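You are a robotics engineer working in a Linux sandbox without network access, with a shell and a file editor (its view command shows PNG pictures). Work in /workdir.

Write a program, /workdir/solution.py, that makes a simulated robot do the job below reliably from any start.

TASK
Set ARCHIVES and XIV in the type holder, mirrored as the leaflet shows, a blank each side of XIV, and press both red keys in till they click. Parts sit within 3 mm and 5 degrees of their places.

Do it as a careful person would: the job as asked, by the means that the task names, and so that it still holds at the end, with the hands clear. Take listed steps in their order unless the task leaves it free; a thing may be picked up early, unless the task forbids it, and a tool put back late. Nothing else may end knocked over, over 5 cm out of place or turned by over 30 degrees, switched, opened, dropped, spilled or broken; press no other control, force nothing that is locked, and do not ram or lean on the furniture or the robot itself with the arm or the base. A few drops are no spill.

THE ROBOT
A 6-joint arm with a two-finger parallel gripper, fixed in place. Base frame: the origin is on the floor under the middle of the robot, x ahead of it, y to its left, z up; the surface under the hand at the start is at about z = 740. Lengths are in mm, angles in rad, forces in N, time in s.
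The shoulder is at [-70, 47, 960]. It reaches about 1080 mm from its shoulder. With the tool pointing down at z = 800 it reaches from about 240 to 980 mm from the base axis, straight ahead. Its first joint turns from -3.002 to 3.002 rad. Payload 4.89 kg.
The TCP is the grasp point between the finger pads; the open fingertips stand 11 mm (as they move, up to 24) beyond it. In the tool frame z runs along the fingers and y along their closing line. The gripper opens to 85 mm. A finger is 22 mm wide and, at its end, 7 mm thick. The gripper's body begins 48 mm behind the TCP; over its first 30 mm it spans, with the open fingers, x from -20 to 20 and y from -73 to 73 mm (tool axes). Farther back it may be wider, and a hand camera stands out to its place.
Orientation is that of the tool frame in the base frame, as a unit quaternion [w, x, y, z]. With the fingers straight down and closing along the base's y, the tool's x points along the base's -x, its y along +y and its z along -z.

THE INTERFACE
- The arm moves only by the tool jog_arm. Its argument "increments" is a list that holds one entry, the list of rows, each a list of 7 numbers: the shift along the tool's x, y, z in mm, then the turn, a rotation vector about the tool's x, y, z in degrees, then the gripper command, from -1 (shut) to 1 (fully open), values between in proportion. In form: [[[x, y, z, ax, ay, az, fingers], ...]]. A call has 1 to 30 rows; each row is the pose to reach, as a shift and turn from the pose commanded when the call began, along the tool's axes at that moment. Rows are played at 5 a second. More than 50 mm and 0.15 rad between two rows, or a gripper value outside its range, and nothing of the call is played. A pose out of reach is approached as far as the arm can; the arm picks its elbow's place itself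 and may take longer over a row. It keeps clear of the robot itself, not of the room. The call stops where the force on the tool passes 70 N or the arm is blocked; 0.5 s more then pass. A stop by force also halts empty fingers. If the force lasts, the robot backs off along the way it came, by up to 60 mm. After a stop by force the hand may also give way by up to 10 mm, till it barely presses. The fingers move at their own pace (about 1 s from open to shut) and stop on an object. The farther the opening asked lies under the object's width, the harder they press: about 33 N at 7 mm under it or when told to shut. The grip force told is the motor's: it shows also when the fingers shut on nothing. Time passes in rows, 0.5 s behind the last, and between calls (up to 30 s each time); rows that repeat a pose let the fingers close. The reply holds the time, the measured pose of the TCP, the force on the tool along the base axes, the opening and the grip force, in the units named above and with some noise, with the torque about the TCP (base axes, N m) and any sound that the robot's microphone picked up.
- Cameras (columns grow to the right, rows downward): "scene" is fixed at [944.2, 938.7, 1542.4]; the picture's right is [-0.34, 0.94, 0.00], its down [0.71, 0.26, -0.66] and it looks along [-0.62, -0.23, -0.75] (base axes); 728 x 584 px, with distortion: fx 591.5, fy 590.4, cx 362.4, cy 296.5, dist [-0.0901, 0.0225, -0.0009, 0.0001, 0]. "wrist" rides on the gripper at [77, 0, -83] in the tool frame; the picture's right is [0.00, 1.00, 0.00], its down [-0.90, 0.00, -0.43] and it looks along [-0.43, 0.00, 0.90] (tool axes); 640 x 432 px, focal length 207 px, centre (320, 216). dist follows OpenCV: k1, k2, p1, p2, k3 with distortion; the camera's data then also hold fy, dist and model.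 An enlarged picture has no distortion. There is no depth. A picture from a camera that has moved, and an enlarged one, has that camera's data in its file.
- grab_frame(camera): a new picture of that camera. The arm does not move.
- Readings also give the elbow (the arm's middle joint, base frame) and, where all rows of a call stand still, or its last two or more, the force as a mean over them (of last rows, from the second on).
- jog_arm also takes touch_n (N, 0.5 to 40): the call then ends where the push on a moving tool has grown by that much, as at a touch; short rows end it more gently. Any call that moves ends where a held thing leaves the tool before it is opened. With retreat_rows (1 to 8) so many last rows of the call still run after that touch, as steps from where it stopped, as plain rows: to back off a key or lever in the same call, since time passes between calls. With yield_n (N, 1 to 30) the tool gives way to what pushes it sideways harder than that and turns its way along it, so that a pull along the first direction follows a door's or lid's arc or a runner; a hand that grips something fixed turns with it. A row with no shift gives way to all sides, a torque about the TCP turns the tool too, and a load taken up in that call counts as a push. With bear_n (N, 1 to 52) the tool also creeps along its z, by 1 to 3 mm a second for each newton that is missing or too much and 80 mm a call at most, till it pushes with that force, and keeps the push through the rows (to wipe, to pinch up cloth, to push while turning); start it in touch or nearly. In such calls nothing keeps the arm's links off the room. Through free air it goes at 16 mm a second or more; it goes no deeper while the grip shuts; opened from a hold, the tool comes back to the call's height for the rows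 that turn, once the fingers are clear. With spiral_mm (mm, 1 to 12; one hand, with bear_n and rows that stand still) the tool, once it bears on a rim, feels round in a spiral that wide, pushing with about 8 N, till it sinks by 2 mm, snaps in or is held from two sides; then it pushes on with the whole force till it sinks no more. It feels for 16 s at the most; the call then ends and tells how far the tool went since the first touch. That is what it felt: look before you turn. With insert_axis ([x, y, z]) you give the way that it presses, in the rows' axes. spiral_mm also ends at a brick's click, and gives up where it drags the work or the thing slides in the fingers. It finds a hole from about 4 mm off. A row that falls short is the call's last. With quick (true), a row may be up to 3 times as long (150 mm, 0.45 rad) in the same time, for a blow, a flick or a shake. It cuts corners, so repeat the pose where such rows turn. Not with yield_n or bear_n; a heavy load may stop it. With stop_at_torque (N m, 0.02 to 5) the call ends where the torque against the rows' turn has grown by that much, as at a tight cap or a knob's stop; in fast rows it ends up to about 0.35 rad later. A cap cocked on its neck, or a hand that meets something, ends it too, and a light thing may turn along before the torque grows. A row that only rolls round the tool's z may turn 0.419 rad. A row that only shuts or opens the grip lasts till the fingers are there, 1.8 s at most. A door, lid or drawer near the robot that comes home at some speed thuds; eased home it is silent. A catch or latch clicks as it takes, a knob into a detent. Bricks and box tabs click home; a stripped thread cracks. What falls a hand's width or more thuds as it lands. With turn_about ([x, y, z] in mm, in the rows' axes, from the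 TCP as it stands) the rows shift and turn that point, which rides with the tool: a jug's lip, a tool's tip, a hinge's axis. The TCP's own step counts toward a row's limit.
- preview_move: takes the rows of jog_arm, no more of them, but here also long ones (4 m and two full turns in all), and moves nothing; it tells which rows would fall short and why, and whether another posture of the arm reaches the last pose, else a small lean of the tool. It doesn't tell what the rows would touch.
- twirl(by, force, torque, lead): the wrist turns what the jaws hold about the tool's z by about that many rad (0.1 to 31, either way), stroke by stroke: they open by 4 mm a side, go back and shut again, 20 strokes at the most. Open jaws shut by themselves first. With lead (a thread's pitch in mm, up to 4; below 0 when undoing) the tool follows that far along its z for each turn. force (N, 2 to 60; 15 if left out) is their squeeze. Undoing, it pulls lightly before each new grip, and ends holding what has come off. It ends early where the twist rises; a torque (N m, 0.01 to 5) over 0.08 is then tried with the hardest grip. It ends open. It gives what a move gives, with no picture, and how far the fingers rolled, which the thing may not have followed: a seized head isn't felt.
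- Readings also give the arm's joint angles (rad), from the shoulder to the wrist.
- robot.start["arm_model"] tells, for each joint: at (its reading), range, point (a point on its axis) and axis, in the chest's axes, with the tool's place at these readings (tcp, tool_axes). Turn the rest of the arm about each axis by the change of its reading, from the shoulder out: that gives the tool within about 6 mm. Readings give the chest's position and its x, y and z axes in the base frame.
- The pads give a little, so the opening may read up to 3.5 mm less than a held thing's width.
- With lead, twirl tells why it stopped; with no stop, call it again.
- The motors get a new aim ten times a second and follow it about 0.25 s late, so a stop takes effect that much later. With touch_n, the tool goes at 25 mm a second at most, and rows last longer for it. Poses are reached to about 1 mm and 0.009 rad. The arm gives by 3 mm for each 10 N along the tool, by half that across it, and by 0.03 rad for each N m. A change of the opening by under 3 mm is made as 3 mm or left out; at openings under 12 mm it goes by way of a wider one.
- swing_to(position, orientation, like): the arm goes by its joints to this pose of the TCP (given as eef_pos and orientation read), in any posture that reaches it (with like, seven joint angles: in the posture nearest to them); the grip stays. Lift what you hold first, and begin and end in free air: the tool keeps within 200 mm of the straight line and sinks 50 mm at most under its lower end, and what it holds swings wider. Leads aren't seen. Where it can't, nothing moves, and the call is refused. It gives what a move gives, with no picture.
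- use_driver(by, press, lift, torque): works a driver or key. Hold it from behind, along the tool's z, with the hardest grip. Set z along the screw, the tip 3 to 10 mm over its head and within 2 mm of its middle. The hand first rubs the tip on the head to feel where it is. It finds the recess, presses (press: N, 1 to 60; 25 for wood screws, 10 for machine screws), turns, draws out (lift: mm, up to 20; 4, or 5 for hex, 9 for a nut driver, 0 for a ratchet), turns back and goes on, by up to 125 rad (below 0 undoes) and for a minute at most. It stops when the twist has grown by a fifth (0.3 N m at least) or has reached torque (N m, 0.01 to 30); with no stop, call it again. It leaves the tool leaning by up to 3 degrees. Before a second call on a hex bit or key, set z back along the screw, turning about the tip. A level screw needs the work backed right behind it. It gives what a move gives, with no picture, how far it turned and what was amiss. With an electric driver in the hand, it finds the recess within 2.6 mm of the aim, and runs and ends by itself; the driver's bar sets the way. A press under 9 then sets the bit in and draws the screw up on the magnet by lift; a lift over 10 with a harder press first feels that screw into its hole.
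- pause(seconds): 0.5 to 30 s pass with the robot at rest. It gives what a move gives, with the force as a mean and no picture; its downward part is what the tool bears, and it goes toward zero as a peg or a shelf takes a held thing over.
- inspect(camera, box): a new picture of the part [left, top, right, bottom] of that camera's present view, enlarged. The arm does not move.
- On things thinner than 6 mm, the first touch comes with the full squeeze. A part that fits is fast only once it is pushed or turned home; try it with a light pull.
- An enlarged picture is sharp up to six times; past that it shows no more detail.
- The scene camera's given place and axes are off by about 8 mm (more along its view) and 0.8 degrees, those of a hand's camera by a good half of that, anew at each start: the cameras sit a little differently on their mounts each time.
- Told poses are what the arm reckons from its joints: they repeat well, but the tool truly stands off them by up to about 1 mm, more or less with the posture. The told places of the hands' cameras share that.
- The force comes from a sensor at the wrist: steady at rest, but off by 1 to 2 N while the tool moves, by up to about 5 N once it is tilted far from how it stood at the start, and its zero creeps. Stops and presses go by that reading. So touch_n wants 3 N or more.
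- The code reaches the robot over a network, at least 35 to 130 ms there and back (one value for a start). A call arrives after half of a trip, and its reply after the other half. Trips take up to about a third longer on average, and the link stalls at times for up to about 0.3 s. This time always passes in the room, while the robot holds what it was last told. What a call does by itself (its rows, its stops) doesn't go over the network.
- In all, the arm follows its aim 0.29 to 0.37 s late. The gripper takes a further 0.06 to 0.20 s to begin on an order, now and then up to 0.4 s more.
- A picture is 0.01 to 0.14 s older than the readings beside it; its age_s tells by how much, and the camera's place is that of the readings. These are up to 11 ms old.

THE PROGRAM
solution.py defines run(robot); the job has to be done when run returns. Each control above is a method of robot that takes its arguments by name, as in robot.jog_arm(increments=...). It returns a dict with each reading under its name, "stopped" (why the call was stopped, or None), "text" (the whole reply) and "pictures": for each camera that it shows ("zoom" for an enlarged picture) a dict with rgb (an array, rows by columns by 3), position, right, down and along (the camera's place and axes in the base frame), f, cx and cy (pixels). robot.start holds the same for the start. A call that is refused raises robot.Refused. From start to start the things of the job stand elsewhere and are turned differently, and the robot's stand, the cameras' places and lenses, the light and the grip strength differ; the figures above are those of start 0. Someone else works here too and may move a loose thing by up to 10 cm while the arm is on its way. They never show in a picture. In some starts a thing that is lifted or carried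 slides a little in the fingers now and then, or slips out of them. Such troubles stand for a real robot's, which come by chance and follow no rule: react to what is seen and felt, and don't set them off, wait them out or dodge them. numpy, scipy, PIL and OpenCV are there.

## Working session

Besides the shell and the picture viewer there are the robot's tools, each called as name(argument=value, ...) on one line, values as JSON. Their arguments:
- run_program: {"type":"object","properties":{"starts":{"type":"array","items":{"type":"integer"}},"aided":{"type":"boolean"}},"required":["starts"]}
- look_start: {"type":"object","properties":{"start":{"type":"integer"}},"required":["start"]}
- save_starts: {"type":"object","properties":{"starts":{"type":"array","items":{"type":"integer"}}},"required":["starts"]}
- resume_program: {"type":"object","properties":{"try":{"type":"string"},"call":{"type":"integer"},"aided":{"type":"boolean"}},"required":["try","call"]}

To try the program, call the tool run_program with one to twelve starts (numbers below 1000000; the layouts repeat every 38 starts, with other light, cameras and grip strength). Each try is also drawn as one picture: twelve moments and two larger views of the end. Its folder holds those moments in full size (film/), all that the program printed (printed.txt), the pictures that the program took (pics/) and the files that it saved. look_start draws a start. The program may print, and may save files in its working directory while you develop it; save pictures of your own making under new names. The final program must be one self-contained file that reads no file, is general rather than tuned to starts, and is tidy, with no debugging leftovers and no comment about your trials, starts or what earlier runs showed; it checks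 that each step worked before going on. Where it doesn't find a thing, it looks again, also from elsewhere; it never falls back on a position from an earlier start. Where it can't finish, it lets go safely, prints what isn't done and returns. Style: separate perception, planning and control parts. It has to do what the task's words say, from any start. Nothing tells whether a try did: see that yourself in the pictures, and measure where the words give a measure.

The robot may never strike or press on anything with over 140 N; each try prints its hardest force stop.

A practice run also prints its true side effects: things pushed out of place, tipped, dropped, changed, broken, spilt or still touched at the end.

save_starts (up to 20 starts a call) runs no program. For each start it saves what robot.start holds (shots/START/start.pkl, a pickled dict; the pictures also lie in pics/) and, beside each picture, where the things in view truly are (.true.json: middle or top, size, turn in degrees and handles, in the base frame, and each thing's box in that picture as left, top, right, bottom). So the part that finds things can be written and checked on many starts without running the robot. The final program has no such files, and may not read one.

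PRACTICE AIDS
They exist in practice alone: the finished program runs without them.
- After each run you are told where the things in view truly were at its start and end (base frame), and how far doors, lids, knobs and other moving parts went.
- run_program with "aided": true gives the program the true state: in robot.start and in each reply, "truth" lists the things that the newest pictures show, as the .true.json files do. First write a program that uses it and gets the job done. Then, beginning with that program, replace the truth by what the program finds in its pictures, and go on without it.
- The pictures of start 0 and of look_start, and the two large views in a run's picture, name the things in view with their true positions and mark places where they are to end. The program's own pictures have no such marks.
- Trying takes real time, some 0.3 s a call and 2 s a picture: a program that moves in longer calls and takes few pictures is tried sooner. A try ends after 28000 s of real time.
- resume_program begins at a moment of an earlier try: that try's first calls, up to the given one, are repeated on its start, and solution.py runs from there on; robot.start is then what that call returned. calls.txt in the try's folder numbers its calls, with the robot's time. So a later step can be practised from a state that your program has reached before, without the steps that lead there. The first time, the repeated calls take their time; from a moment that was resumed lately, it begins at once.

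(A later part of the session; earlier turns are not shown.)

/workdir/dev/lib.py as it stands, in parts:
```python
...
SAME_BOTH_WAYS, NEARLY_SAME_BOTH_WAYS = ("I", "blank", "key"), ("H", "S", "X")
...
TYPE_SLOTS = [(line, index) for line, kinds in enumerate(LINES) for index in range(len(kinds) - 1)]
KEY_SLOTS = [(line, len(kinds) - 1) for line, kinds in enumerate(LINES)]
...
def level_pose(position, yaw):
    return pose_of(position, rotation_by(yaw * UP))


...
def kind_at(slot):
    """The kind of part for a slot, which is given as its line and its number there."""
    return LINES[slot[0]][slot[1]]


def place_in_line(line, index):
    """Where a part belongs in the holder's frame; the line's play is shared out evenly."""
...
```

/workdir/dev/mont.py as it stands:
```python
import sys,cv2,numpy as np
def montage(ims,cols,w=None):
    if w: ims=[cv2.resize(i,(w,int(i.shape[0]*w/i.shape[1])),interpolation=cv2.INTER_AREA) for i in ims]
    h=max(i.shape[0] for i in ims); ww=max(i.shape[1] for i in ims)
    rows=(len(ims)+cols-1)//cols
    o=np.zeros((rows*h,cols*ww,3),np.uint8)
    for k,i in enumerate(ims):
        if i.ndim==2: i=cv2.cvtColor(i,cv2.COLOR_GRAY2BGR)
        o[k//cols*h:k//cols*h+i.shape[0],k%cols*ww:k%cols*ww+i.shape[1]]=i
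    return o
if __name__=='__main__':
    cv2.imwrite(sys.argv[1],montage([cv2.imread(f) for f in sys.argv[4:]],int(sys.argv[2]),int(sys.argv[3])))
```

run_program(starts=[114,115,116,117,118,119])

```text
start 114: the program ran to its end; ended at 648 s after 391 calls; force stops 0; side effects: none; picture: runs/030_start114/film.png
truly, at the start (base frame, mm): type holder middle [392.0, 766.0, 749.0], turned 103.0 degrees; letter a type middle [720.0, 575.0, 757.0], turned 180.0 degrees; letter r type middle [672.0, 688.0, 757.0], turned -104.0 degrees; letter c type middle [655.0, 575.0, 757.0], turned 180.0 degrees; letter h type middle [720.0, 630.0, 757.0], turned 180.0 degrees; letter i type middle [623.0, 675.0, 757.0], turned 16.0 degrees; letter v type middle [162.0, 575.0, 757.0], turned 180.0 degrees; letter e type middle [571.0, 570.0, 757.0], turned -2.0 degrees; letter s type middle [679.0, 641.0, 757.0], turned -62.0 degrees; blank spacer middle [185.0, 685.0, 755.0], turned 180.0 degrees; letter x type middle [54.0, 575.0, 757.0], turned 180.0 degrees; letter i type middle [590.0, 630.0, 757.0], turned 180.0 degrees; letter v type middle [108.0, 575.0, 757.0], turned 180.0 degrees; blank spacer middle [57.0, 689.0, 755.0], turned -26.0 degrees; red locking key middle [195.0, 638.0, 753.0], turned 60.0 degrees; red locking key middle [67.0, 637.0, 753.0], turned -57.0 degrees
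truly, at the end (base frame, mm): type holder middle [392.0, 766.0, 749.0], turned 103.0 degrees; letter a type middle [350.0, 837.0, 760.0], turned 103.0 degrees; letter r type middle [356.0, 814.0, 760.0], turned 103.0 degrees; letter c type middle [360.0, 792.0, 760.0], turned 103.0 degrees; letter h type middle [366.0, 771.0, 760.0], turned 103.0 degrees; letter i type middle [414.0, 779.0, 760.0], turned -77.0 degrees; letter v type middle [417.0, 762.0, 760.0], turned 103.0 degrees; letter e type middle [378.0, 715.0, 760.0], turned 103.0 degrees; letter s type middle [382.0, 697.0, 760.0], turned 103.0 degrees; blank spacer middle [426.0, 725.0, 758.0], turned -77.0 degrees; letter x type middle [410.0, 796.0, 760.0], turned 103.0 degrees; letter i type middle [370.0, 753.0, 760.0], turned -77.0 degrees; letter v type middle [374.0, 736.0, 760.0], turned 103.0 degrees; blank spacer middle [402.0, 833.0, 758.0], turned 103.0 degrees; red locking key middle [434.0, 691.0, 762.0], turned 103.0 degrees; red locking key middle [386.0, 680.0, 762.0], turned 103.0 degrees
Setting the key: the part is not where it was.
Both lines are set and locked.

start 115: the program ran to its end; ended at 619 s after 393 calls; force stops 0; side effects: none; picture: runs/030_start115/film.png
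truly, at the start (base frame, mm): type holder middle [343.0, 775.0, 749.0], turned -67.0 degrees; letter a type middle [647.0, 580.0, 757.0], turned -19.0 degrees; letter r type middle [546.0, 631.0, 757.0], turned -65.0 degrees; letter c type middle [605.0, 575.0, 757.0], turned -180.0 degrees; letter h type middle [670.0, 630.0, 757.0], turned -180.0 degrees; letter i type middle [618.0, 694.0, 757.0], turned 39.0 degrees; letter v type middle [64.0, 633.0, 757.0], turned 56.0 degrees; letter e type middle [634.0, 624.0, 757.0], turned -1.0 degrees; letter s type middle [591.0, 622.0, 757.0], turned -138.0 degrees; blank spacer middle [135.0, 685.0, 755.0], turned 180.0 degrees; letter x type middle [4.0, 575.0, 757.0], turned 180.0 degrees; letter i type middle [521.0, 568.0, 757.0], turned -125.0 degrees; letter v type middle [58.0, 575.0, 757.0], turned 180.0 degrees; blank spacer middle [4.0, 671.0, 755.0], turned 114.0 degrees; red locking key middle [130.0, 626.0, 753.0], turned 119.0 degrees; red locking key middle [62.0, 674.0, 753.0], turned 117.0 degrees
truly, at the end (base frame, mm): type holder middle [343.0, 775.0, 749.0], turned -67.0 degrees; letter a type middle [396.0, 712.0, 760.0], turned -67.0 degrees; letter r type middle [387.0, 734.0, 760.0], turned -67.0 degrees; letter c type middle [378.0, 754.0, 760.0], turned -67.0 degrees; letter h type middle [370.0, 775.0, 760.0], turned -67.0 degrees; letter i type middle [362.0, 792.0, 760.0], turned -67.0 degrees; letter v type middle [355.0, 808.0, 760.0], turned -67.0 degrees; letter e type middle [347.0, 829.0, 760.0], turned -67.0 degrees; letter s type middle [340.0, 846.0, 760.0], turned -67.0 degrees; blank spacer middle [346.0, 707.0, 758.0], turned 113.0 degrees; letter x type middle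 [331.0, 742.0, 760.0], turned -67.0 degrees; letter i type middle [324.0, 758.0, 760.0], turned -67.0 degrees; letter v type middle [317.0, 774.0, 760.0], turned -67.0 degrees; blank spacer middle [302.0, 809.0, 758.0], turned -67.0 degrees; red locking key middle [334.0, 860.0, 762.0], turned -67.0 degrees; red locking key middle [289.0, 841.0, 762.0], turned 113.0 degrees
Setting the key: the part did not come up.
Both lines are set and locked.

start 116: the program ran to its end; ended at 597 s after 358 calls; force stops 0; side effects: none; picture: runs/030_start116/film.png
truly, at the start (base frame, mm): type holder middle [825.0, 405.0, 749.0], turned -126.0 degrees; letter a type middle [880.0, 74.0, 757.0], turned 135.0 degrees; letter r type middle [892.0, 195.0, 757.0], turned 20.0 degrees; letter c type middle [842.0, 179.0, 757.0], turned 121.0 degrees; letter h type middle [919.0, 113.0, 757.0], turned 135.0 degrees; letter i type middle [893.0, 144.0, 757.0], turned -132.0 degrees; letter v type middle [505.0, 463.0, 757.0], turned 154.0 degrees; letter e type middle [801.0, 159.0, 757.0], turned 121.0 degrees; letter s type middle [851.0, 271.0, 757.0], turned 34.0 degrees; blank spacer middle [580.0, 527.0, 755.0], turned 135.0 degrees; letter x type middle [454.0, 585.0, 757.0], turned -87.0 degrees; letter i type middle [759.0, 221.0, 752.0], turned -45.0 degrees; letter v type middle [447.0, 504.0, 757.0], turned 135.0 degrees; blank spacer middle [514.0, 551.0, 755.0], turned 33.0 degrees; red locking key middle [530.0, 499.0, 759.0], turned 135.0 degrees; red locking key middle [590.0, 483.0, 753.0], turned -29.0 degrees
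truly, at the end (base frame, mm): type holder middle [825.0, 405.0, 749.0], turned -126.0 degrees; letter a type middle [799.0, 328.0, 760.0], turned -126.0 degrees; letter r type middle [812.0, 347.0, 760.0], turned -126.0 degrees; letter c type middle [826.0, 364.0, 760.0], turned -127.0 degrees; letter h type middle [839.0, 382.0, 760.0], turned -127.0 degrees; letter i type middle [850.0, 398.0, 760.0], turned -126.0 degrees; letter v type middle [812.0, 428.0, 760.0], turned -126.0 degrees; letter e type middle [873.0, 429.0, 760.0], turned -126.0 degrees; letter s type middle [884.0, 444.0, 760.0], turned -127.0 degrees; blank spacer middle [768.0, 368.0, 758.0], turned -126.0 degrees; letter x type middle [790.0, 399.0, 760.0], turned -126.0 degrees; letter i type middle [801.0, 413.0, 760.0], turned -126.0 degrees; letter v type middle [860.0, 412.0, 760.0], turned -126.0 degrees; blank spacer middle [834.0, 458.0, 758.0], turned -126.0 degrees; red locking key middle [893.0, 457.0, 762.0], turned -126.0 degrees; red locking key middle [854.0, 486.0, 762.0], turned 54.0 degrees
Setting the blank: the part did not come up.
Both lines are set and locked.

start 117: the program ran to its end; ended at 669 s after 421 calls; force stops 0; side effects: none; picture: runs/030_start117/film.png
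truly, at the start (base frame, mm): type holder middle [289.0, 762.0, 749.0], turned 73.0 degrees; letter a type middle [620.0, 675.0, 757.0], turned -180.0 degrees; letter r type middle [570.0, 784.0, 757.0], turned -11.0 degrees; letter c type middle [555.0, 675.0, 757.0], turned 180.0 degrees; letter h type middle [645.0, 737.0, 757.0], turned -63.0 degrees; letter i type middle [574.0, 714.0, 757.0], turned 16.0 degrees; letter v type middle [128.0, 733.0, 757.0], turned 0.0 degrees; letter e type middle [533.0, 732.0, 757.0], turned -172.0 degrees; letter s type middle [468.0, 764.0, 757.0], turned -112.0 degrees; blank spacer middle [85.0, 785.0, 755.0], turned 180.0 degrees; letter x type middle [-46.0, 675.0, 757.0], turned 180.0 degrees; letter i type middle [516.0, 680.0, 757.0], turned 116.0 degrees; letter v type middle [-22.0, 779.0, 757.0], turned 152.0 degrees; blank spacer middle [26.0, 793.0, 755.0], turned 90.0 degrees; red locking key middle [126.0, 772.0, 753.0], turned -103.0 degrees; red locking key middle [-15.0, 714.0, 753.0], turned 12.0 degrees
truly, at the end (base frame, mm): type holder middle [289.0, 762.0, 749.0], turned 73.0 degrees; letter a type middle [289.0, 844.0, 760.0], turned 73.0 degrees; letter r type middle [282.0, 821.0, 760.0], turned 73.0 degrees; letter c type middle [275.0, 801.0, 760.0], turned 73.0 degrees; letter h type middle [269.0, 779.0, 760.0], turned 73.0 degrees; letter i type middle [315.0, 762.0, 760.0], turned 72.0 degrees; letter v type middle [309.0, 745.0, 760.0], turned 72.0 degrees; letter e type middle [251.0, 724.0, 760.0], turned 72.0 degrees; letter s type middle [246.0, 707.0, 760.0], turned 72.0 degrees; blank spacer middle [298.0, 709.0, 758.0], turned -108.0 degrees; letter x type middle [320.0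, 779.0, 760.0], turned 72.0 degrees; letter i type middle [263.0, 761.0, 760.0], turned -107.0 degrees; letter v type middle [258.0, 745.0, 760.0], turned 72.0 degrees; blank spacer middle [332.0, 815.0, 758.0], turned 73.0 degrees; red locking key middle [288.0, 677.0, 762.0], turned 72.0 degrees; red locking key middle [241.0, 691.0, 762.0], turned 72.0 degrees
Setting the blank: the arm was stopped on its way.
Setting the blank: the part did not come up.
Both lines are set and locked.

start 118: the program ran to its end; ended at 821 s after 493 calls; force stops 0; side effects: none; picture: runs/030_start118/film.png
truly, at the start (base frame, mm): type holder middle [343.0, 801.0, 749.0], turned 4.0 degrees; letter a type middle [680.0, 689.0, 757.0], turned -168.0 degrees; letter r type middle [594.0, 784.0, 757.0], turned -168.0 degrees; letter c type middle [617.0, 676.0, 757.0], turned -168.0 degrees; letter h type middle [643.0, 744.0, 757.0], turned -75.0 degrees; letter i type middle [724.0, 790.0, 752.0], turned -2.0 degrees; letter v type middle [10.0, 736.0, 757.0], turned 4.0 degrees; letter e type middle [528.0, 653.0, 757.0], turned 162.0 degrees; letter s type middle [511.0, 754.0, 757.0], turned 119.0 degrees; blank spacer middle [135.0, 785.0, 755.0], turned 180.0 degrees; letter x type middle [4.0, 675.0, 757.0], turned 180.0 degrees; letter i type middle [542.0, 716.0, 757.0], turned -168.0 degrees; letter v type middle [105.0, 683.0, 757.0], turned 165.0 degrees; blank spacer middle [35.0, 785.0, 755.0], turned 180.0 degrees; red locking key middle [137.0, 731.0, 753.0], turned 161.0 degrees; red locking key middle [173.0, 734.0, 753.0], turned -21.0 degrees
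truly, at the end (base frame, mm): type holder middle [343.0, 801.0, 749.0], turned 4.0 degrees; letter a type middle [419.0, 831.0, 760.0], turned 4.0 degrees; letter r type middle [396.0, 829.0, 760.0], turned 4.0 degrees; letter c type middle [374.0, 828.0, 760.0], turned 4.0 degrees; letter h type middle [352.0, 826.0, 760.0], turned 4.0 degrees; letter i type middle [352.0, 777.0, 760.0], turned -176.0 degrees; letter v type middle [316.0, 823.0, 760.0], turned 4.0 degrees; letter e type middle [294.0, 822.0, 760.0], turned 4.0 degrees; letter s type middle [276.0, 820.0, 760.0], turned 4.0 degrees; blank spacer middle [408.0, 781.0, 758.0], turned -176.0 degrees; letter x type middle [370.0, 779.0, 760.0], turned 5.0 degrees; letter i type middle [333.0, 825.0, 760.0], turned -176.0 degrees; letter v type middle [335.0, 776.0, 760.0], turned 4.0 degrees; blank spacer middle [297.0, 774.0, 758.0], turned -176.0 degrees; red locking key middle [263.0, 771.0, 762.0], turned 4.0 degrees; red locking key middle [259.0, 820.0, 762.0], turned 4.0 degrees
Setting the blank: the part did not come up.
Both lines are set and locked.

start 119: the program ran to its end; ended at 671 s after 413 calls; force stops 0; side effects: none; picture: runs/030_start119/film.png
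truly, at the start (base frame, mm): type holder middle [408.0, 766.0, 749.0], turned -133.0 degrees; letter a type middle [693.0, 573.0, 757.0], turned 9.0 degrees; letter r type middle [655.0, 685.0, 757.0], turned 180.0 degrees; letter c type middle [655.0, 575.0, 757.0], turned 180.0 degrees; letter h type middle [748.0, 596.0, 757.0], turned -62.0 degrees; letter i type middle [701.0, 624.0, 757.0], turned -77.0 degrees; letter v type middle [146.0, 580.0, 757.0], turned -100.0 degrees; letter e type middle [746.0, 646.0, 757.0], turned -175.0 degrees; letter s type middle [590.0, 685.0, 757.0], turned 180.0 degrees; blank spacer middle [185.0, 685.0, 755.0], turned 180.0 degrees; letter x type middle [39.0, 613.0, 757.0], turned 93.0 degrees; letter i type middle [590.0, 630.0, 757.0], turned 180.0 degrees; letter v type middle [207.0, 643.0, 757.0], turned 108.0 degrees; blank spacer middle [85.0, 685.0, 755.0], turned 180.0 degrees; red locking key middle [143.0, 639.0, 753.0], turned 20.0 degrees; red locking key middle [88.0, 644.0, 753.0], turned 22.0 degrees
truly, at the end (base frame, mm): type holder middle [408.0, 766.0, 749.0], turned -133.0 degrees; letter a type middle [372.0, 692.0, 760.0], turned -133.0 degrees; letter r type middle [388.0, 709.0, 760.0], turned -133.0 degrees; letter c type middle [403.0, 725.0, 760.0], turned -133.0 degrees; letter h type middle [418.0, 741.0, 760.0], turned -133.0 degrees; letter i type middle [384.0, 776.0, 760.0], turned -133.0 degrees; letter v type middle [396.0, 789.0, 760.0], turned -133.0 degrees; letter e type middle [457.0, 784.0, 760.0], turned -133.0 degrees; letter s type middle [470.0, 797.0, 760.0], turned -133.0 degrees; blank spacer middle [346.0, 736.0, 758.0], turned 47.0 degrees; letter x type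 middle [372.0, 764.0, 760.0], turned -133.0 degrees; letter i type middle [431.0, 755.0, 760.0], turned -133.0 degrees; letter v type middle [443.0, 767.0, 760.0], turned -133.0 degrees; blank spacer middle [422.0, 817.0, 758.0], turned 47.0 degrees; red locking key middle [446.0, 843.0, 762.0], turned -133.0 degrees; red locking key middle [481.0, 809.0, 762.0], turned -133.0 degrees
Both lines are set and locked.
```

run_program(starts=[120,121,122,125,133,146,149])

```text
start 120: the program ran to its end; ended at 657 s after 395 calls; force stops 0; side effects: none; picture: runs/031_start120/film.png
truly, at the start (base frame, mm): type holder middle [306.0, 783.0, 749.0], turned 104.0 degrees; letter a type middle [625.0, 617.0, 757.0], turned -141.0 degrees; letter r type middle [605.0, 735.0, 757.0], turned 180.0 degrees; letter c type middle [623.0, 662.0, 757.0], turned -72.0 degrees; letter h type middle [698.0, 684.0, 757.0], turned 165.0 degrees; letter i type middle [572.0, 677.0, 757.0], turned 44.0 degrees; letter v type middle [106.0, 624.0, 757.0], turned -180.0 degrees; letter e type middle [526.0, 612.0, 757.0], turned 172.0 degrees; letter s type middle [540.0, 735.0, 757.0], turned -180.0 degrees; blank spacer middle [128.0, 734.0, 755.0], turned -180.0 degrees; letter x type middle [-2.0, 623.0, 757.0], turned -180.0 degrees; letter i type middle [525.0, 685.0, 757.0], turned -84.0 degrees; letter v type middle [-1.0, 673.0, 757.0], turned -19.0 degrees; blank spacer middle [28.0, 733.0, 755.0], turned -180.0 degrees; red locking key middle [103.0, 694.0, 753.0], turned 54.0 degrees; red locking key middle [44.0, 623.0, 753.0], turned -157.0 degrees
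truly, at the end (base frame, mm): type holder middle [306.0, 783.0, 749.0], turned 104.0 degrees; letter a type middle [262.0, 853.0, 760.0], turned 104.0 degrees; letter r type middle [269.0, 830.0, 760.0], turned 104.0 degrees; letter c type middle [274.0, 809.0, 760.0], turned 104.0 degrees; letter h type middle [279.0, 787.0, 760.0], turned 104.0 degrees; letter i type middle [328.0, 797.0, 760.0], turned 104.0 degrees; letter v type middle [331.0, 780.0, 760.0], turned 104.0 degrees; letter e type middle [294.0, 732.0, 760.0], turned 104.0 degrees; letter s type middle [298.0, 714.0, 760.0], turned 104.0 degrees; blank spacer middle [313.0, 851.0, 758.0], turned -76.0 degrees; letter x type middle [323.0, 814.0, 760.0], turned 104.0 degrees; letter i type middle [284.0, 770.0, 760.0], turned 104.0 degrees; letter v type middle [288.0, 753.0, 760.0], turned 104.0 degrees; blank spacer middle [341.0, 743.0, 758.0], turned -76.0 degrees; red locking key middle [349.0, 709.0, 762.0], turned 105.0 degrees; red locking key middle [302.0, 697.0, 762.0], turned 105.0 degrees
Both lines are set and locked.

start 121: the program ran to its end; ended at 737 s after 437 calls; force stops 0; side effects: none; picture: runs/031_start121/film.png
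truly, at the start (base frame, mm): type holder middle [419.0, 687.0, 749.0], turned -82.0 degrees; letter a type middle [720.0, 575.0, 757.0], turned 180.0 degrees; letter r type middle [655.0, 685.0, 757.0], turned 180.0 degrees; letter c type middle [655.0, 575.0, 757.0], turned 180.0 degrees; letter h type middle [720.0, 630.0, 757.0], turned 180.0 degrees; letter i type middle [655.0, 630.0, 757.0], turned -180.0 degrees; letter v type middle [40.0, 573.0, 757.0], turned 162.0 degrees; letter e type middle [612.0, 588.0, 757.0], turned -46.0 degrees; letter s type middle [590.0, 685.0, 757.0], turned 180.0 degrees; blank spacer middle [223.0, 686.0, 755.0], turned -99.0 degrees; letter x type middle [66.0, 613.0, 757.0], turned 91.0 degrees; letter i type middle [572.0, 568.0, 757.0], turned 28.0 degrees; letter v type middle [108.0, 575.0, 757.0], turned -180.0 degrees; blank spacer middle [85.0, 685.0, 755.0], turned -180.0 degrees; red locking key middle [106.0, 616.0, 753.0], turned 65.0 degrees; red locking key middle [152.0, 675.0, 753.0], turned -53.0 degrees
truly, at the end (base frame, mm): type holder middle [419.0, 687.0, 749.0], turned -82.0 degrees; letter a type middle [454.0, 613.0, 760.0], turned -82.0 degrees; letter r type middle [450.0, 636.0, 760.0], turned -82.0 degrees; letter c type middle [448.0, 658.0, 760.0], turned -82.0 degrees; letter h type middle [444.0, 680.0, 760.0], turned -82.0 degrees; letter i type middle [441.0, 699.0, 760.0], turned 98.0 degrees; letter v type middle [439.0, 716.0, 760.0], turned -82.0 degrees; letter e type middle [436.0, 738.0, 760.0], turned -82.0 degrees; letter s type middle [434.0, 756.0, 760.0], turned -82.0 degrees; blank spacer middle [403.0, 621.0, 758.0], turned 98.0 degrees; letter x type middle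 [398.0, 658.0, 760.0], turned -82.0 degrees; letter i type middle [395.0, 676.0, 760.0], turned -82.0 degrees; letter v type middle [393.0, 693.0, 760.0], turned -82.0 degrees; blank spacer middle [388.0, 731.0, 758.0], turned 98.0 degrees; red locking key middle [383.0, 765.0, 762.0], turned -82.0 degrees; red locking key middle [432.0, 772.0, 762.0], turned -82.0 degrees
Setting the A: the part did not come up.
Setting the R: the arm was stopped on its way.
Both lines are set and locked.

start 122: the program ran to its end; ended at 745 s after 438 calls; force stops 0; side effects: none; picture: runs/031_start122/film.png
truly, at the start (base frame, mm): type holder middle [294.0, 786.0, 749.0], turned -17.0 degrees; letter a type middle [620.0, 675.0, 757.0], turned 180.0 degrees; letter r type middle [509.0, 794.0, 757.0], turned -97.0 degrees; letter c type middle [555.0, 675.0, 757.0], turned 180.0 degrees; letter h type middle [594.0, 733.0, 757.0], turned 97.0 degrees; letter i type middle [527.0, 746.0, 757.0], turned -137.0 degrees; letter v type middle [62.0, 675.0, 757.0], turned 180.0 degrees; letter e type middle [490.0, 675.0, 757.0], turned 180.0 degrees; letter s type middle [459.0, 768.0, 757.0], turned -11.0 degrees; blank spacer middle [119.0, 786.0, 755.0], turned -76.0 degrees; letter x type middle [-39.0, 716.0, 757.0], turned 91.0 degrees; letter i type middle [490.0, 730.0, 757.0], turned 180.0 degrees; letter v type middle [8.0, 675.0, 757.0], turned 180.0 degrees; blank spacer middle [-15.0, 785.0, 755.0], turned 180.0 degrees; red locking key middle [44.0, 751.0, 753.0], turned -119.0 degrees; red locking key middle [0.0, 730.0, 759.0], turned 180.0 degrees
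truly, at the end (base frame, mm): type holder middle [294.0, 786.0, 749.0], turned -17.0 degrees; letter a type middle [376.0, 787.0, 760.0], turned -17.0 degrees; letter r type middle [353.0, 793.0, 760.0], turned -17.0 degrees; letter c type middle [333.0, 800.0, 760.0], turned -17.0 degrees; letter h type middle [311.0, 807.0, 760.0], turned -17.0 degrees; letter i type middle [295.0, 760.0, 760.0], turned 163.0 degrees; letter v type middle [278.0, 766.0, 760.0], turned -17.0 degrees; letter e type middle [256.0, 823.0, 760.0], turned -17.0 degrees; letter s type middle [238.0, 828.0, 760.0], turned -17.0 degrees; blank spacer middle [348.0, 744.0, 758.0], turned 163.0 degrees; letter x type middle [312.0, 755.0, 760.0], turned -17.0 degrees; letter i type middle [293.0, 812.0, 760.0], turned -17.0 degrees; letter v type middle [277.0, 817.0, 760.0], turned -17.0 degrees; blank spacer middle [242.0, 776.0, 758.0], turned 164.0 degrees; red locking key middle [208.0, 786.0, 762.0], turned -16.0 degrees; red locking key middle [222.0, 833.0, 762.0], turned -16.0 degrees
Both lines are set and locked.

start 125: the program ran to its end; ended at 617 s after 382 calls; force stops 0; side effects: none; picture: runs/031_start125/film.png
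truly, at the start (base frame, mm): type holder middle [388.0, 781.0, 749.0], turned 37.0 degrees; letter a type middle [720.0, 575.0, 757.0], turned 180.0 degrees; letter r type middle [655.0, 685.0, 757.0], turned 180.0 degrees; letter c type middle [655.0, 575.0, 757.0], turned 180.0 degrees; letter h type middle [720.0, 630.0, 757.0], turned 180.0 degrees; letter i type middle [601.0, 649.0, 757.0], turned -77.0 degrees; letter v type middle [162.0, 575.0, 757.0], turned 180.0 degrees; letter e type middle [611.0, 582.0, 757.0], turned 135.0 degrees; letter s type middle [590.0, 685.0, 757.0], turned 180.0 degrees; blank spacer middle [196.0, 692.0, 755.0], turned 35.0 degrees; letter x type middle [118.0, 601.0, 757.0], turned -25.0 degrees; letter i type middle [568.0, 613.0, 757.0], turned -100.0 degrees; letter v type middle [115.0, 693.0, 757.0], turned -93.0 degrees; blank spacer middle [45.0, 676.0, 755.0], turned -96.0 degrees; red locking key middle [212.0, 616.0, 753.0], turned 105.0 degrees; red locking key middle [124.0, 651.0, 753.0], turned -52.0 degrees
truly, at the end (base frame, mm): type holder middle [388.0, 781.0, 749.0], turned 37.0 degrees; letter a type middle [436.0, 848.0, 760.0], turned 37.0 degrees; letter r type middle [417.0, 834.0, 760.0], turned 37.0 degrees; letter c type middle [400.0, 820.0, 760.0], turned 37.0 degrees; letter h type middle [382.0, 807.0, 760.0], turned 37.0 degrees; letter i type middle [410.0, 766.0, 760.0], turned -143.0 degrees; letter v type middle [396.0, 755.0, 760.0], turned 37.0 degrees; letter e type middle [336.0, 772.0, 760.0], turned 37.0 degrees; letter s type middle [322.0, 761.0, 760.0], turned 37.0 degrees; blank spacer middle [454.0, 800.0, 758.0], turned 37.0 degrees; letter x type middle [424.0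, 777.0, 760.0], turned 37.0 degrees; letter i type middle [368.0, 795.0, 760.0], turned 37.0 degrees; letter v type middle [354.0, 785.0, 760.0], turned 37.0 degrees; blank spacer middle [366.0, 732.0, 758.0], turned -143.0 degrees; red locking key middle [338.0, 712.0, 762.0], turned 37.0 degrees; red locking key middle [308.0, 751.0, 762.0], turned 37.0 degrees
Both lines are set and locked.

start 133: the program ran to its end; ended at 562 s after 342 calls; force stops 0; side effects: none; picture: runs/031_start133/film.png
truly, at the start (base frame, mm): type holder middle [305.0, 692.0, 749.0], turned -7.0 degrees; letter a type middle [651.0, 575.0, 757.0], turned -96.0 degrees; letter r type middle [555.0, 685.0, 757.0], turned 180.0 degrees; letter c type middle [498.0, 649.0, 757.0], turned 69.0 degrees; letter h type middle [557.0, 600.0, 757.0], turned 0.0 degrees; letter i type middle [540.0, 652.0, 757.0], turned 94.0 degrees; letter v type middle [63.0, 574.0, 757.0], turned 178.0 degrees; letter e type middle [516.0, 570.0, 757.0], turned 77.0 degrees; letter s type middle [455.0, 684.0, 757.0], turned -5.0 degrees; blank spacer middle [100.0, 645.0, 755.0], turned -102.0 degrees; letter x type middle [-45.0, 577.0, 757.0], turned 178.0 degrees; letter i type middle [461.0, 571.0, 757.0], turned 176.0 degrees; letter v type middle [9.0, 575.0, 757.0], turned 178.0 degrees; blank spacer middle [52.0, 643.0, 755.0], turned -88.0 degrees; red locking key middle [-33.0, 622.0, 753.0], turned -134.0 degrees; red locking key middle [3.0, 631.0, 759.0], turned 178.0 degrees
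truly, at the end (base frame, mm): type holder middle [306.0, 692.0, 749.0], turned -7.0 degrees; letter a type middle [386.0, 706.0, 760.0], turned -7.0 degrees; letter r type middle [363.0, 710.0, 760.0], turned -7.0 degrees; letter c type middle [341.0, 712.0, 760.0], turned -7.0 degrees; letter h type middle [319.0, 715.0, 760.0], turned -7.0 degrees; letter i type middle [301.0, 717.0, 760.0], turned -7.0 degrees; letter v type middle [293.0, 669.0, 760.0], turned -7.0 degrees; letter e type middle [262.0, 722.0, 760.0], turned -8.0 degrees; letter s type middle [244.0, 724.0, 760.0], turned -8.0 degrees; blank spacer middle [366.0, 660.0, 758.0], turned 173.0 degrees; letter x type middle [328.0, 664.0, 760.0], turned -7.0 degrees; letter i type middle [311.0, 667.0, 760.0], turned 173.0 degrees; letter v type middle [284.0, 719.0, 760.0], turned -7.0 degrees; blank spacer middle [256.0, 673.0, 758.0], turned 173.0 degrees; red locking key middle [221.0, 678.0, 762.0], turned -7.0 degrees; red locking key middle [227.0, 726.0, 762.0], turned -7.0 degrees
Both lines are set and locked.

start 146: the program ran to its end; ended at 576 s after 357 calls; force stops 0; side effects: none; picture: runs/031_start146/film.png
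truly, at the start (base frame, mm): type holder middle [339.0, 665.0, 749.0], turned 87.0 degrees; letter a type middle [720.0, 575.0, 757.0], turned 180.0 degrees; letter r type middle [568.0, 571.0, 757.0], turned 39.0 degrees; letter c type middle [655.0, 575.0, 757.0], turned 180.0 degrees; letter h type middle [711.0, 639.0, 757.0], turned 107.0 degrees; letter i type middle [655.0, 630.0, 757.0], turned 180.0 degrees; letter v type middle [190.0, 620.0, 757.0], turned 43.0 degrees; letter e type middle [606.0, 691.0, 757.0], turned -150.0 degrees; letter s type middle [620.0, 620.0, 757.0], turned 0.0 degrees; blank spacer middle [195.0, 686.0, 755.0], turned -13.0 degrees; letter x type middle [24.0, 611.0, 757.0], turned 76.0 degrees; letter i type middle [590.0, 630.0, 757.0], turned 180.0 degrees; letter v type middle [89.0, 575.0, 757.0], turned 178.0 degrees; blank spacer middle [69.0, 686.0, 755.0], turned 178.0 degrees; red locking key middle [135.0, 641.0, 753.0], turned 111.0 degrees; red locking key middle [67.0, 642.0, 753.0], turned -125.0 degrees
truly, at the end (base frame, mm): type holder middle [339.0, 665.0, 749.0], turned 87.0 degrees; letter a type middle [320.0, 744.0, 760.0], turned 87.0 degrees; letter r type middle [318.0, 721.0, 760.0], turned 87.0 degrees; letter c type middle [317.0, 699.0, 760.0], turned 87.0 degrees; letter h type middle [316.0, 677.0, 760.0], turned 87.0 degrees; letter i type middle [364.0, 672.0, 760.0], turned -93.0 degrees; letter v type middle [314.0, 641.0, 760.0], turned 87.0 degrees; letter e type middle [313.0, 619.0, 760.0], turned 87.0 degrees; letter s type middle [311.0, 600.0, 760.0], turned 87.0 degrees; blank spacer middle [368.0, 727.0, 758.0], turned -93.0 degrees; letter x type middle [365.0, 689.0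, 760.0], turned 87.0 degrees; letter i type middle [315.0, 658.0, 760.0], turned -93.0 degrees; letter v type middle [363.0, 654.0, 760.0], turned 86.0 degrees; blank spacer middle [361.0, 616.0, 758.0], turned -93.0 degrees; red locking key middle [359.0, 581.0, 762.0], turned 87.0 degrees; red locking key middle [310.0, 584.0, 762.0], turned 87.0 degrees
Both lines are set and locked.

start 149: the program ran to its end; ended at 666 s after 402 calls; force stops 0; side effects: none; picture: runs/031_start149/film.png
truly, at the start (base frame, mm): type holder middle [316.0, 797.0, 749.0], turned -92.0 degrees; letter a type middle [670.0, 625.0, 757.0], turned 180.0 degrees; letter r type middle [605.0, 735.0, 757.0], turned 180.0 degrees; letter c type middle [615.0, 640.0, 757.0], turned -8.0 degrees; letter h type middle [670.0, 680.0, 757.0], turned 180.0 degrees; letter i type middle [605.0, 680.0, 757.0], turned 180.0 degrees; letter v type middle [112.0, 613.0, 757.0], turned 144.0 degrees; letter e type middle [540.0, 625.0, 757.0], turned 180.0 degrees; letter s type middle [567.0, 699.0, 757.0], turned 92.0 degrees; blank spacer middle [135.0, 735.0, 755.0], turned 180.0 degrees; letter x type middle [4.0, 625.0, 757.0], turned 180.0 degrees; letter i type middle [524.0, 684.0, 757.0], turned 19.0 degrees; letter v type middle [58.0, 625.0, 757.0], turned 180.0 degrees; blank spacer middle [35.0, 735.0, 755.0], turned 180.0 degrees; red locking key middle [84.0, 678.0, 753.0], turned -36.0 degrees; red locking key middle [-3.0, 673.0, 753.0], turned 171.0 degrees
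truly, at the end (base frame, mm): type holder middle [316.0, 797.0, 749.0], turned -92.0 degrees; letter a type middle [337.0, 718.0, 760.0], turned -92.0 degrees; letter r type middle [338.0, 742.0, 760.0], turned -93.0 degrees; letter c type middle [339.0, 763.0, 760.0], turned -92.0 degrees; letter h type middle [340.0, 786.0, 760.0], turned -92.0 degrees; letter i type middle [341.0, 804.0, 760.0], turned 88.0 degrees; letter v type middle [341.0, 822.0, 760.0], turned -92.0 degrees; letter e type middle [342.0, 843.0, 760.0], turned -92.0 degrees; letter s type middle [343.0, 862.0, 760.0], turned -93.0 degrees; blank spacer middle [289.0, 734.0, 758.0], turned 88.0 degrees; letter x type middle [290.0, 772.0, 760.0], turned -92.0 degrees; letter i type middle [291.0, 790.0, 760.0], turned -92.0 degrees; letter v type middle [292.0, 807.0, 760.0], turned -92.0 degrees; blank spacer middle [293.0, 845.0, 758.0], turned 88.0 degrees; red locking key middle [344.0, 878.0, 762.0], turned -93.0 degrees; red locking key middle [295.0, 880.0, 762.0], turned -92.0 degrees
Both lines are set and locked.
```

```bash
cd /workdir; ls runs/031_start149 runs/031_start149/film | head -30; cat > dev/t_judge.py <<'E'
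from util import *
# holder (x, y, yaw); then A R C H I V E S blank X I V blank key key as (x, y, z, yaw), as told after each try
R={
114:((392,766,103),"350 837 760 103;356 814 760 103;360 792 760 103;366 771 760 103;414 779 760 -77;417 762 760 103;378 715 760 103;382 697 760 103;426 725 758 -77;410 796 760 103;370 753 760 -77;374 736 760 103;402 833 758 103;434 691 762 103;386 680 762 103"),
115:((343,775,-67),"396 712 760 -67;387 734 760 -67;378 754 760 -67;370 775 760 -67;362 792 760 -67;355 808 760 -67;347 829 760 -67;340 846 760 -67;346 707 758 113;331 742 760 -67;324 758 760 -67;317 774 760 -67;302 809 758 -67;334 860 762 -67;289 841 762 113"),
116:((825,405,-126),"799 328 760 -126;812 347 760 -126;826 364 760 -127;839 382 760 -127;850 398 760 -126;812 428 760 -126;873 429 760 -126;884 444 760 -127;768 368 758 -126;790 399 760 -126;801 413 760 -126;860 412 760 -126;834 458 758 -126;893 457 762 -126;854 486 762 54"),
117:((289,762,73),"289 844 760 73;282 821 760 73;275 801 760 73;269 779 760 73;315 762 760 72;309 745 760 72;251 724 760 72;246 707 760 72;298 709 758 -108;320 779 760 72;263 761 760 -107;258 745 760 72;332 815 758 73;288 677 762 72;241 691 762 72"),
118:((343,801,4),"419 831 760 4;396 829 760 4;374 828 760 4;352 826 760 4;352 777 760 -176;316 823 760 4;294 822 760 4;276 820 760 4;408 781 758 -176;370 779 760 5;333 825 760 -176;335 776 760 4;297 774 758 -176;263 771 762 4;259 820 762 4"),
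119:((408,766,-133),"372 692 760 -133;388 709 760 -133;403 725 760 -133;418 741 760 -133;384 776 760 -133;396 789 760 -133;457 784 760 -133;470 797 760 -133;346 736 758 47;372 764 760 -133;431 755 760 -133;443 767 760 -133;422 817 758 47;446 843 762 -133;481 809 762 -133"),
120:((306,783,104),"262 853 760 104;269 830 760 104;274 809 760 104;279 787 760 104;328 797 760 104;331 780 760 104;294 732 760 104;298 714 760 104;313 851 758 -76;323 814 760 104;284 770 760 104;288 753 760 104;341 743 758 -76;349 709 762 105;302 697 762 105"),
121:((419,687,-82),"454 613 760 -82;450 636 760 -82;448 658 760 -82;444 680 760 -82;441 699 760 98;439 716 760 -82;436 738 760 -82;434 756 760 -82;403 621 758 98;398 658 760 -82;395 676 760 -82;393 693 760 -82;388 731 758 98;383 765 762 -82;432 772 762 -82"),
122:((294,786,-17),"376 787 760 -17;353 793 760 -17;333 800 760 -17;311 807 760 -17;295 760 760 163;278 766 760 -17;256 823 760 -17;238 828 760 -17;348 744 758 163;312 755 760 -17;293 812 760 -17;277 817 760 -17;242 776 758 164;208 786 762 -16;222 833 762 -16"),
125:((388,781,37),"436 848 760 37;417 834 760 37;400 820 760 37;382 807 760 37;410 766 760 -143;396 755 760 37;336 772 760 37;322 761 760 37;454 800 758 37;424 777 760 37;368 795 760 37;354 785 760 37;366 732 758 -143;338 712 762 37;308 751 762 37"),
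133:((306,692,-7),"386 706 760 -7;363 710 760 -7;341 712 760 -7;319 715 760 -7;301 717 760 -7;293 669 760 -7;262 722 760 -8;244 724 760 -8;366 660 758 173;328 664 760 -7;311 667 760 173;284 719 760 -7;256 673 758 173;221 678 762 -7;227 726 762 -7"),
146:((339,665,87),"320 744 760 87;318 721 760 87;317 699 760 87;316 677 760 87;364 672 760 -93;314 641 760 87;313 619 760 87;311 600 760 87;368 727 758 -93;365 689 760 87;315 658 760 -93;363 654 760 86;361 616 758 -93;359 581 762 87;310 584 762 87"),
149:((316,797,-92),"337 718 760 -92;338 742 760 -93;339 763 760 -92;340 786 760 -92;341 804 760 88;341 822 760 -92;342 843 760 -92;343 862 760 -93;289 734 758 88;290 772 760 -92;291 790 760 -92;292 807 760 -92;293 845 758 88;344 878 762 -93;295 880 762 -92")}
K="A R C H I V E S blank X I V blank key key".split()
for s,(h,t) in R.items():
    H=level_pose((*h[:2],758),np.radians(h[2])); P=np.array([r.split() for r in t.split(';')],float); D=[];A=[];used=set()
    for slot in TYPE_SLOTS+KEY_SLOTS:
        p=(H@place_in_line(*slot))[:3,3]; k=kind_at(slot)
        i=min((i for i in range(15) if K[i]==k),key=lambda i:np.linalg.norm(P[i,:3]-p)); used.add(i)
        m=180 if k in SAME_BOTH_WAYS else 360
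        D.append(np.linalg.norm(P[i,:3]-p)); A.append(abs((P[i,3]-h[2]+m/2)%m-m/2))
    print(s,len(used),'worst %.1f mm %.0f deg'%(max(D),max(A)))
E
cd dev; python3 t_judge.py
```

```text
runs/031_start149:
calls.txt
film
film.png
pics
printed.txt
solution.py

runs/031_start149/film:
00_0s.png
01_24s.png
02_52s.png
03_95s.png
04_121s.png
05_153s.png
06_195s.png
07_242s.png
08_309s.png
09_439s.png
10_547s.png
11_666s.png
114 15 worst 1.7 mm 0 deg
115 15 worst 1.1 mm 0 deg
116 15 worst 1.1 mm 1 deg
117 15 worst 1.4 mm 1 deg
118 15 worst 1.3 mm 1 deg
119 15 worst 1.9 mm 0 deg
120 15 worst 1.8 mm 1 deg
121 15 worst 1.2 mm 0 deg
122 15 worst 1.2 mm 1 deg
125 15 worst 1.9 mm 0 deg
133 15 worst 1.4 mm 1 deg
146 15 worst 1.4 mm 1 deg
149 15 worst 1.3 mm 1 deg
```

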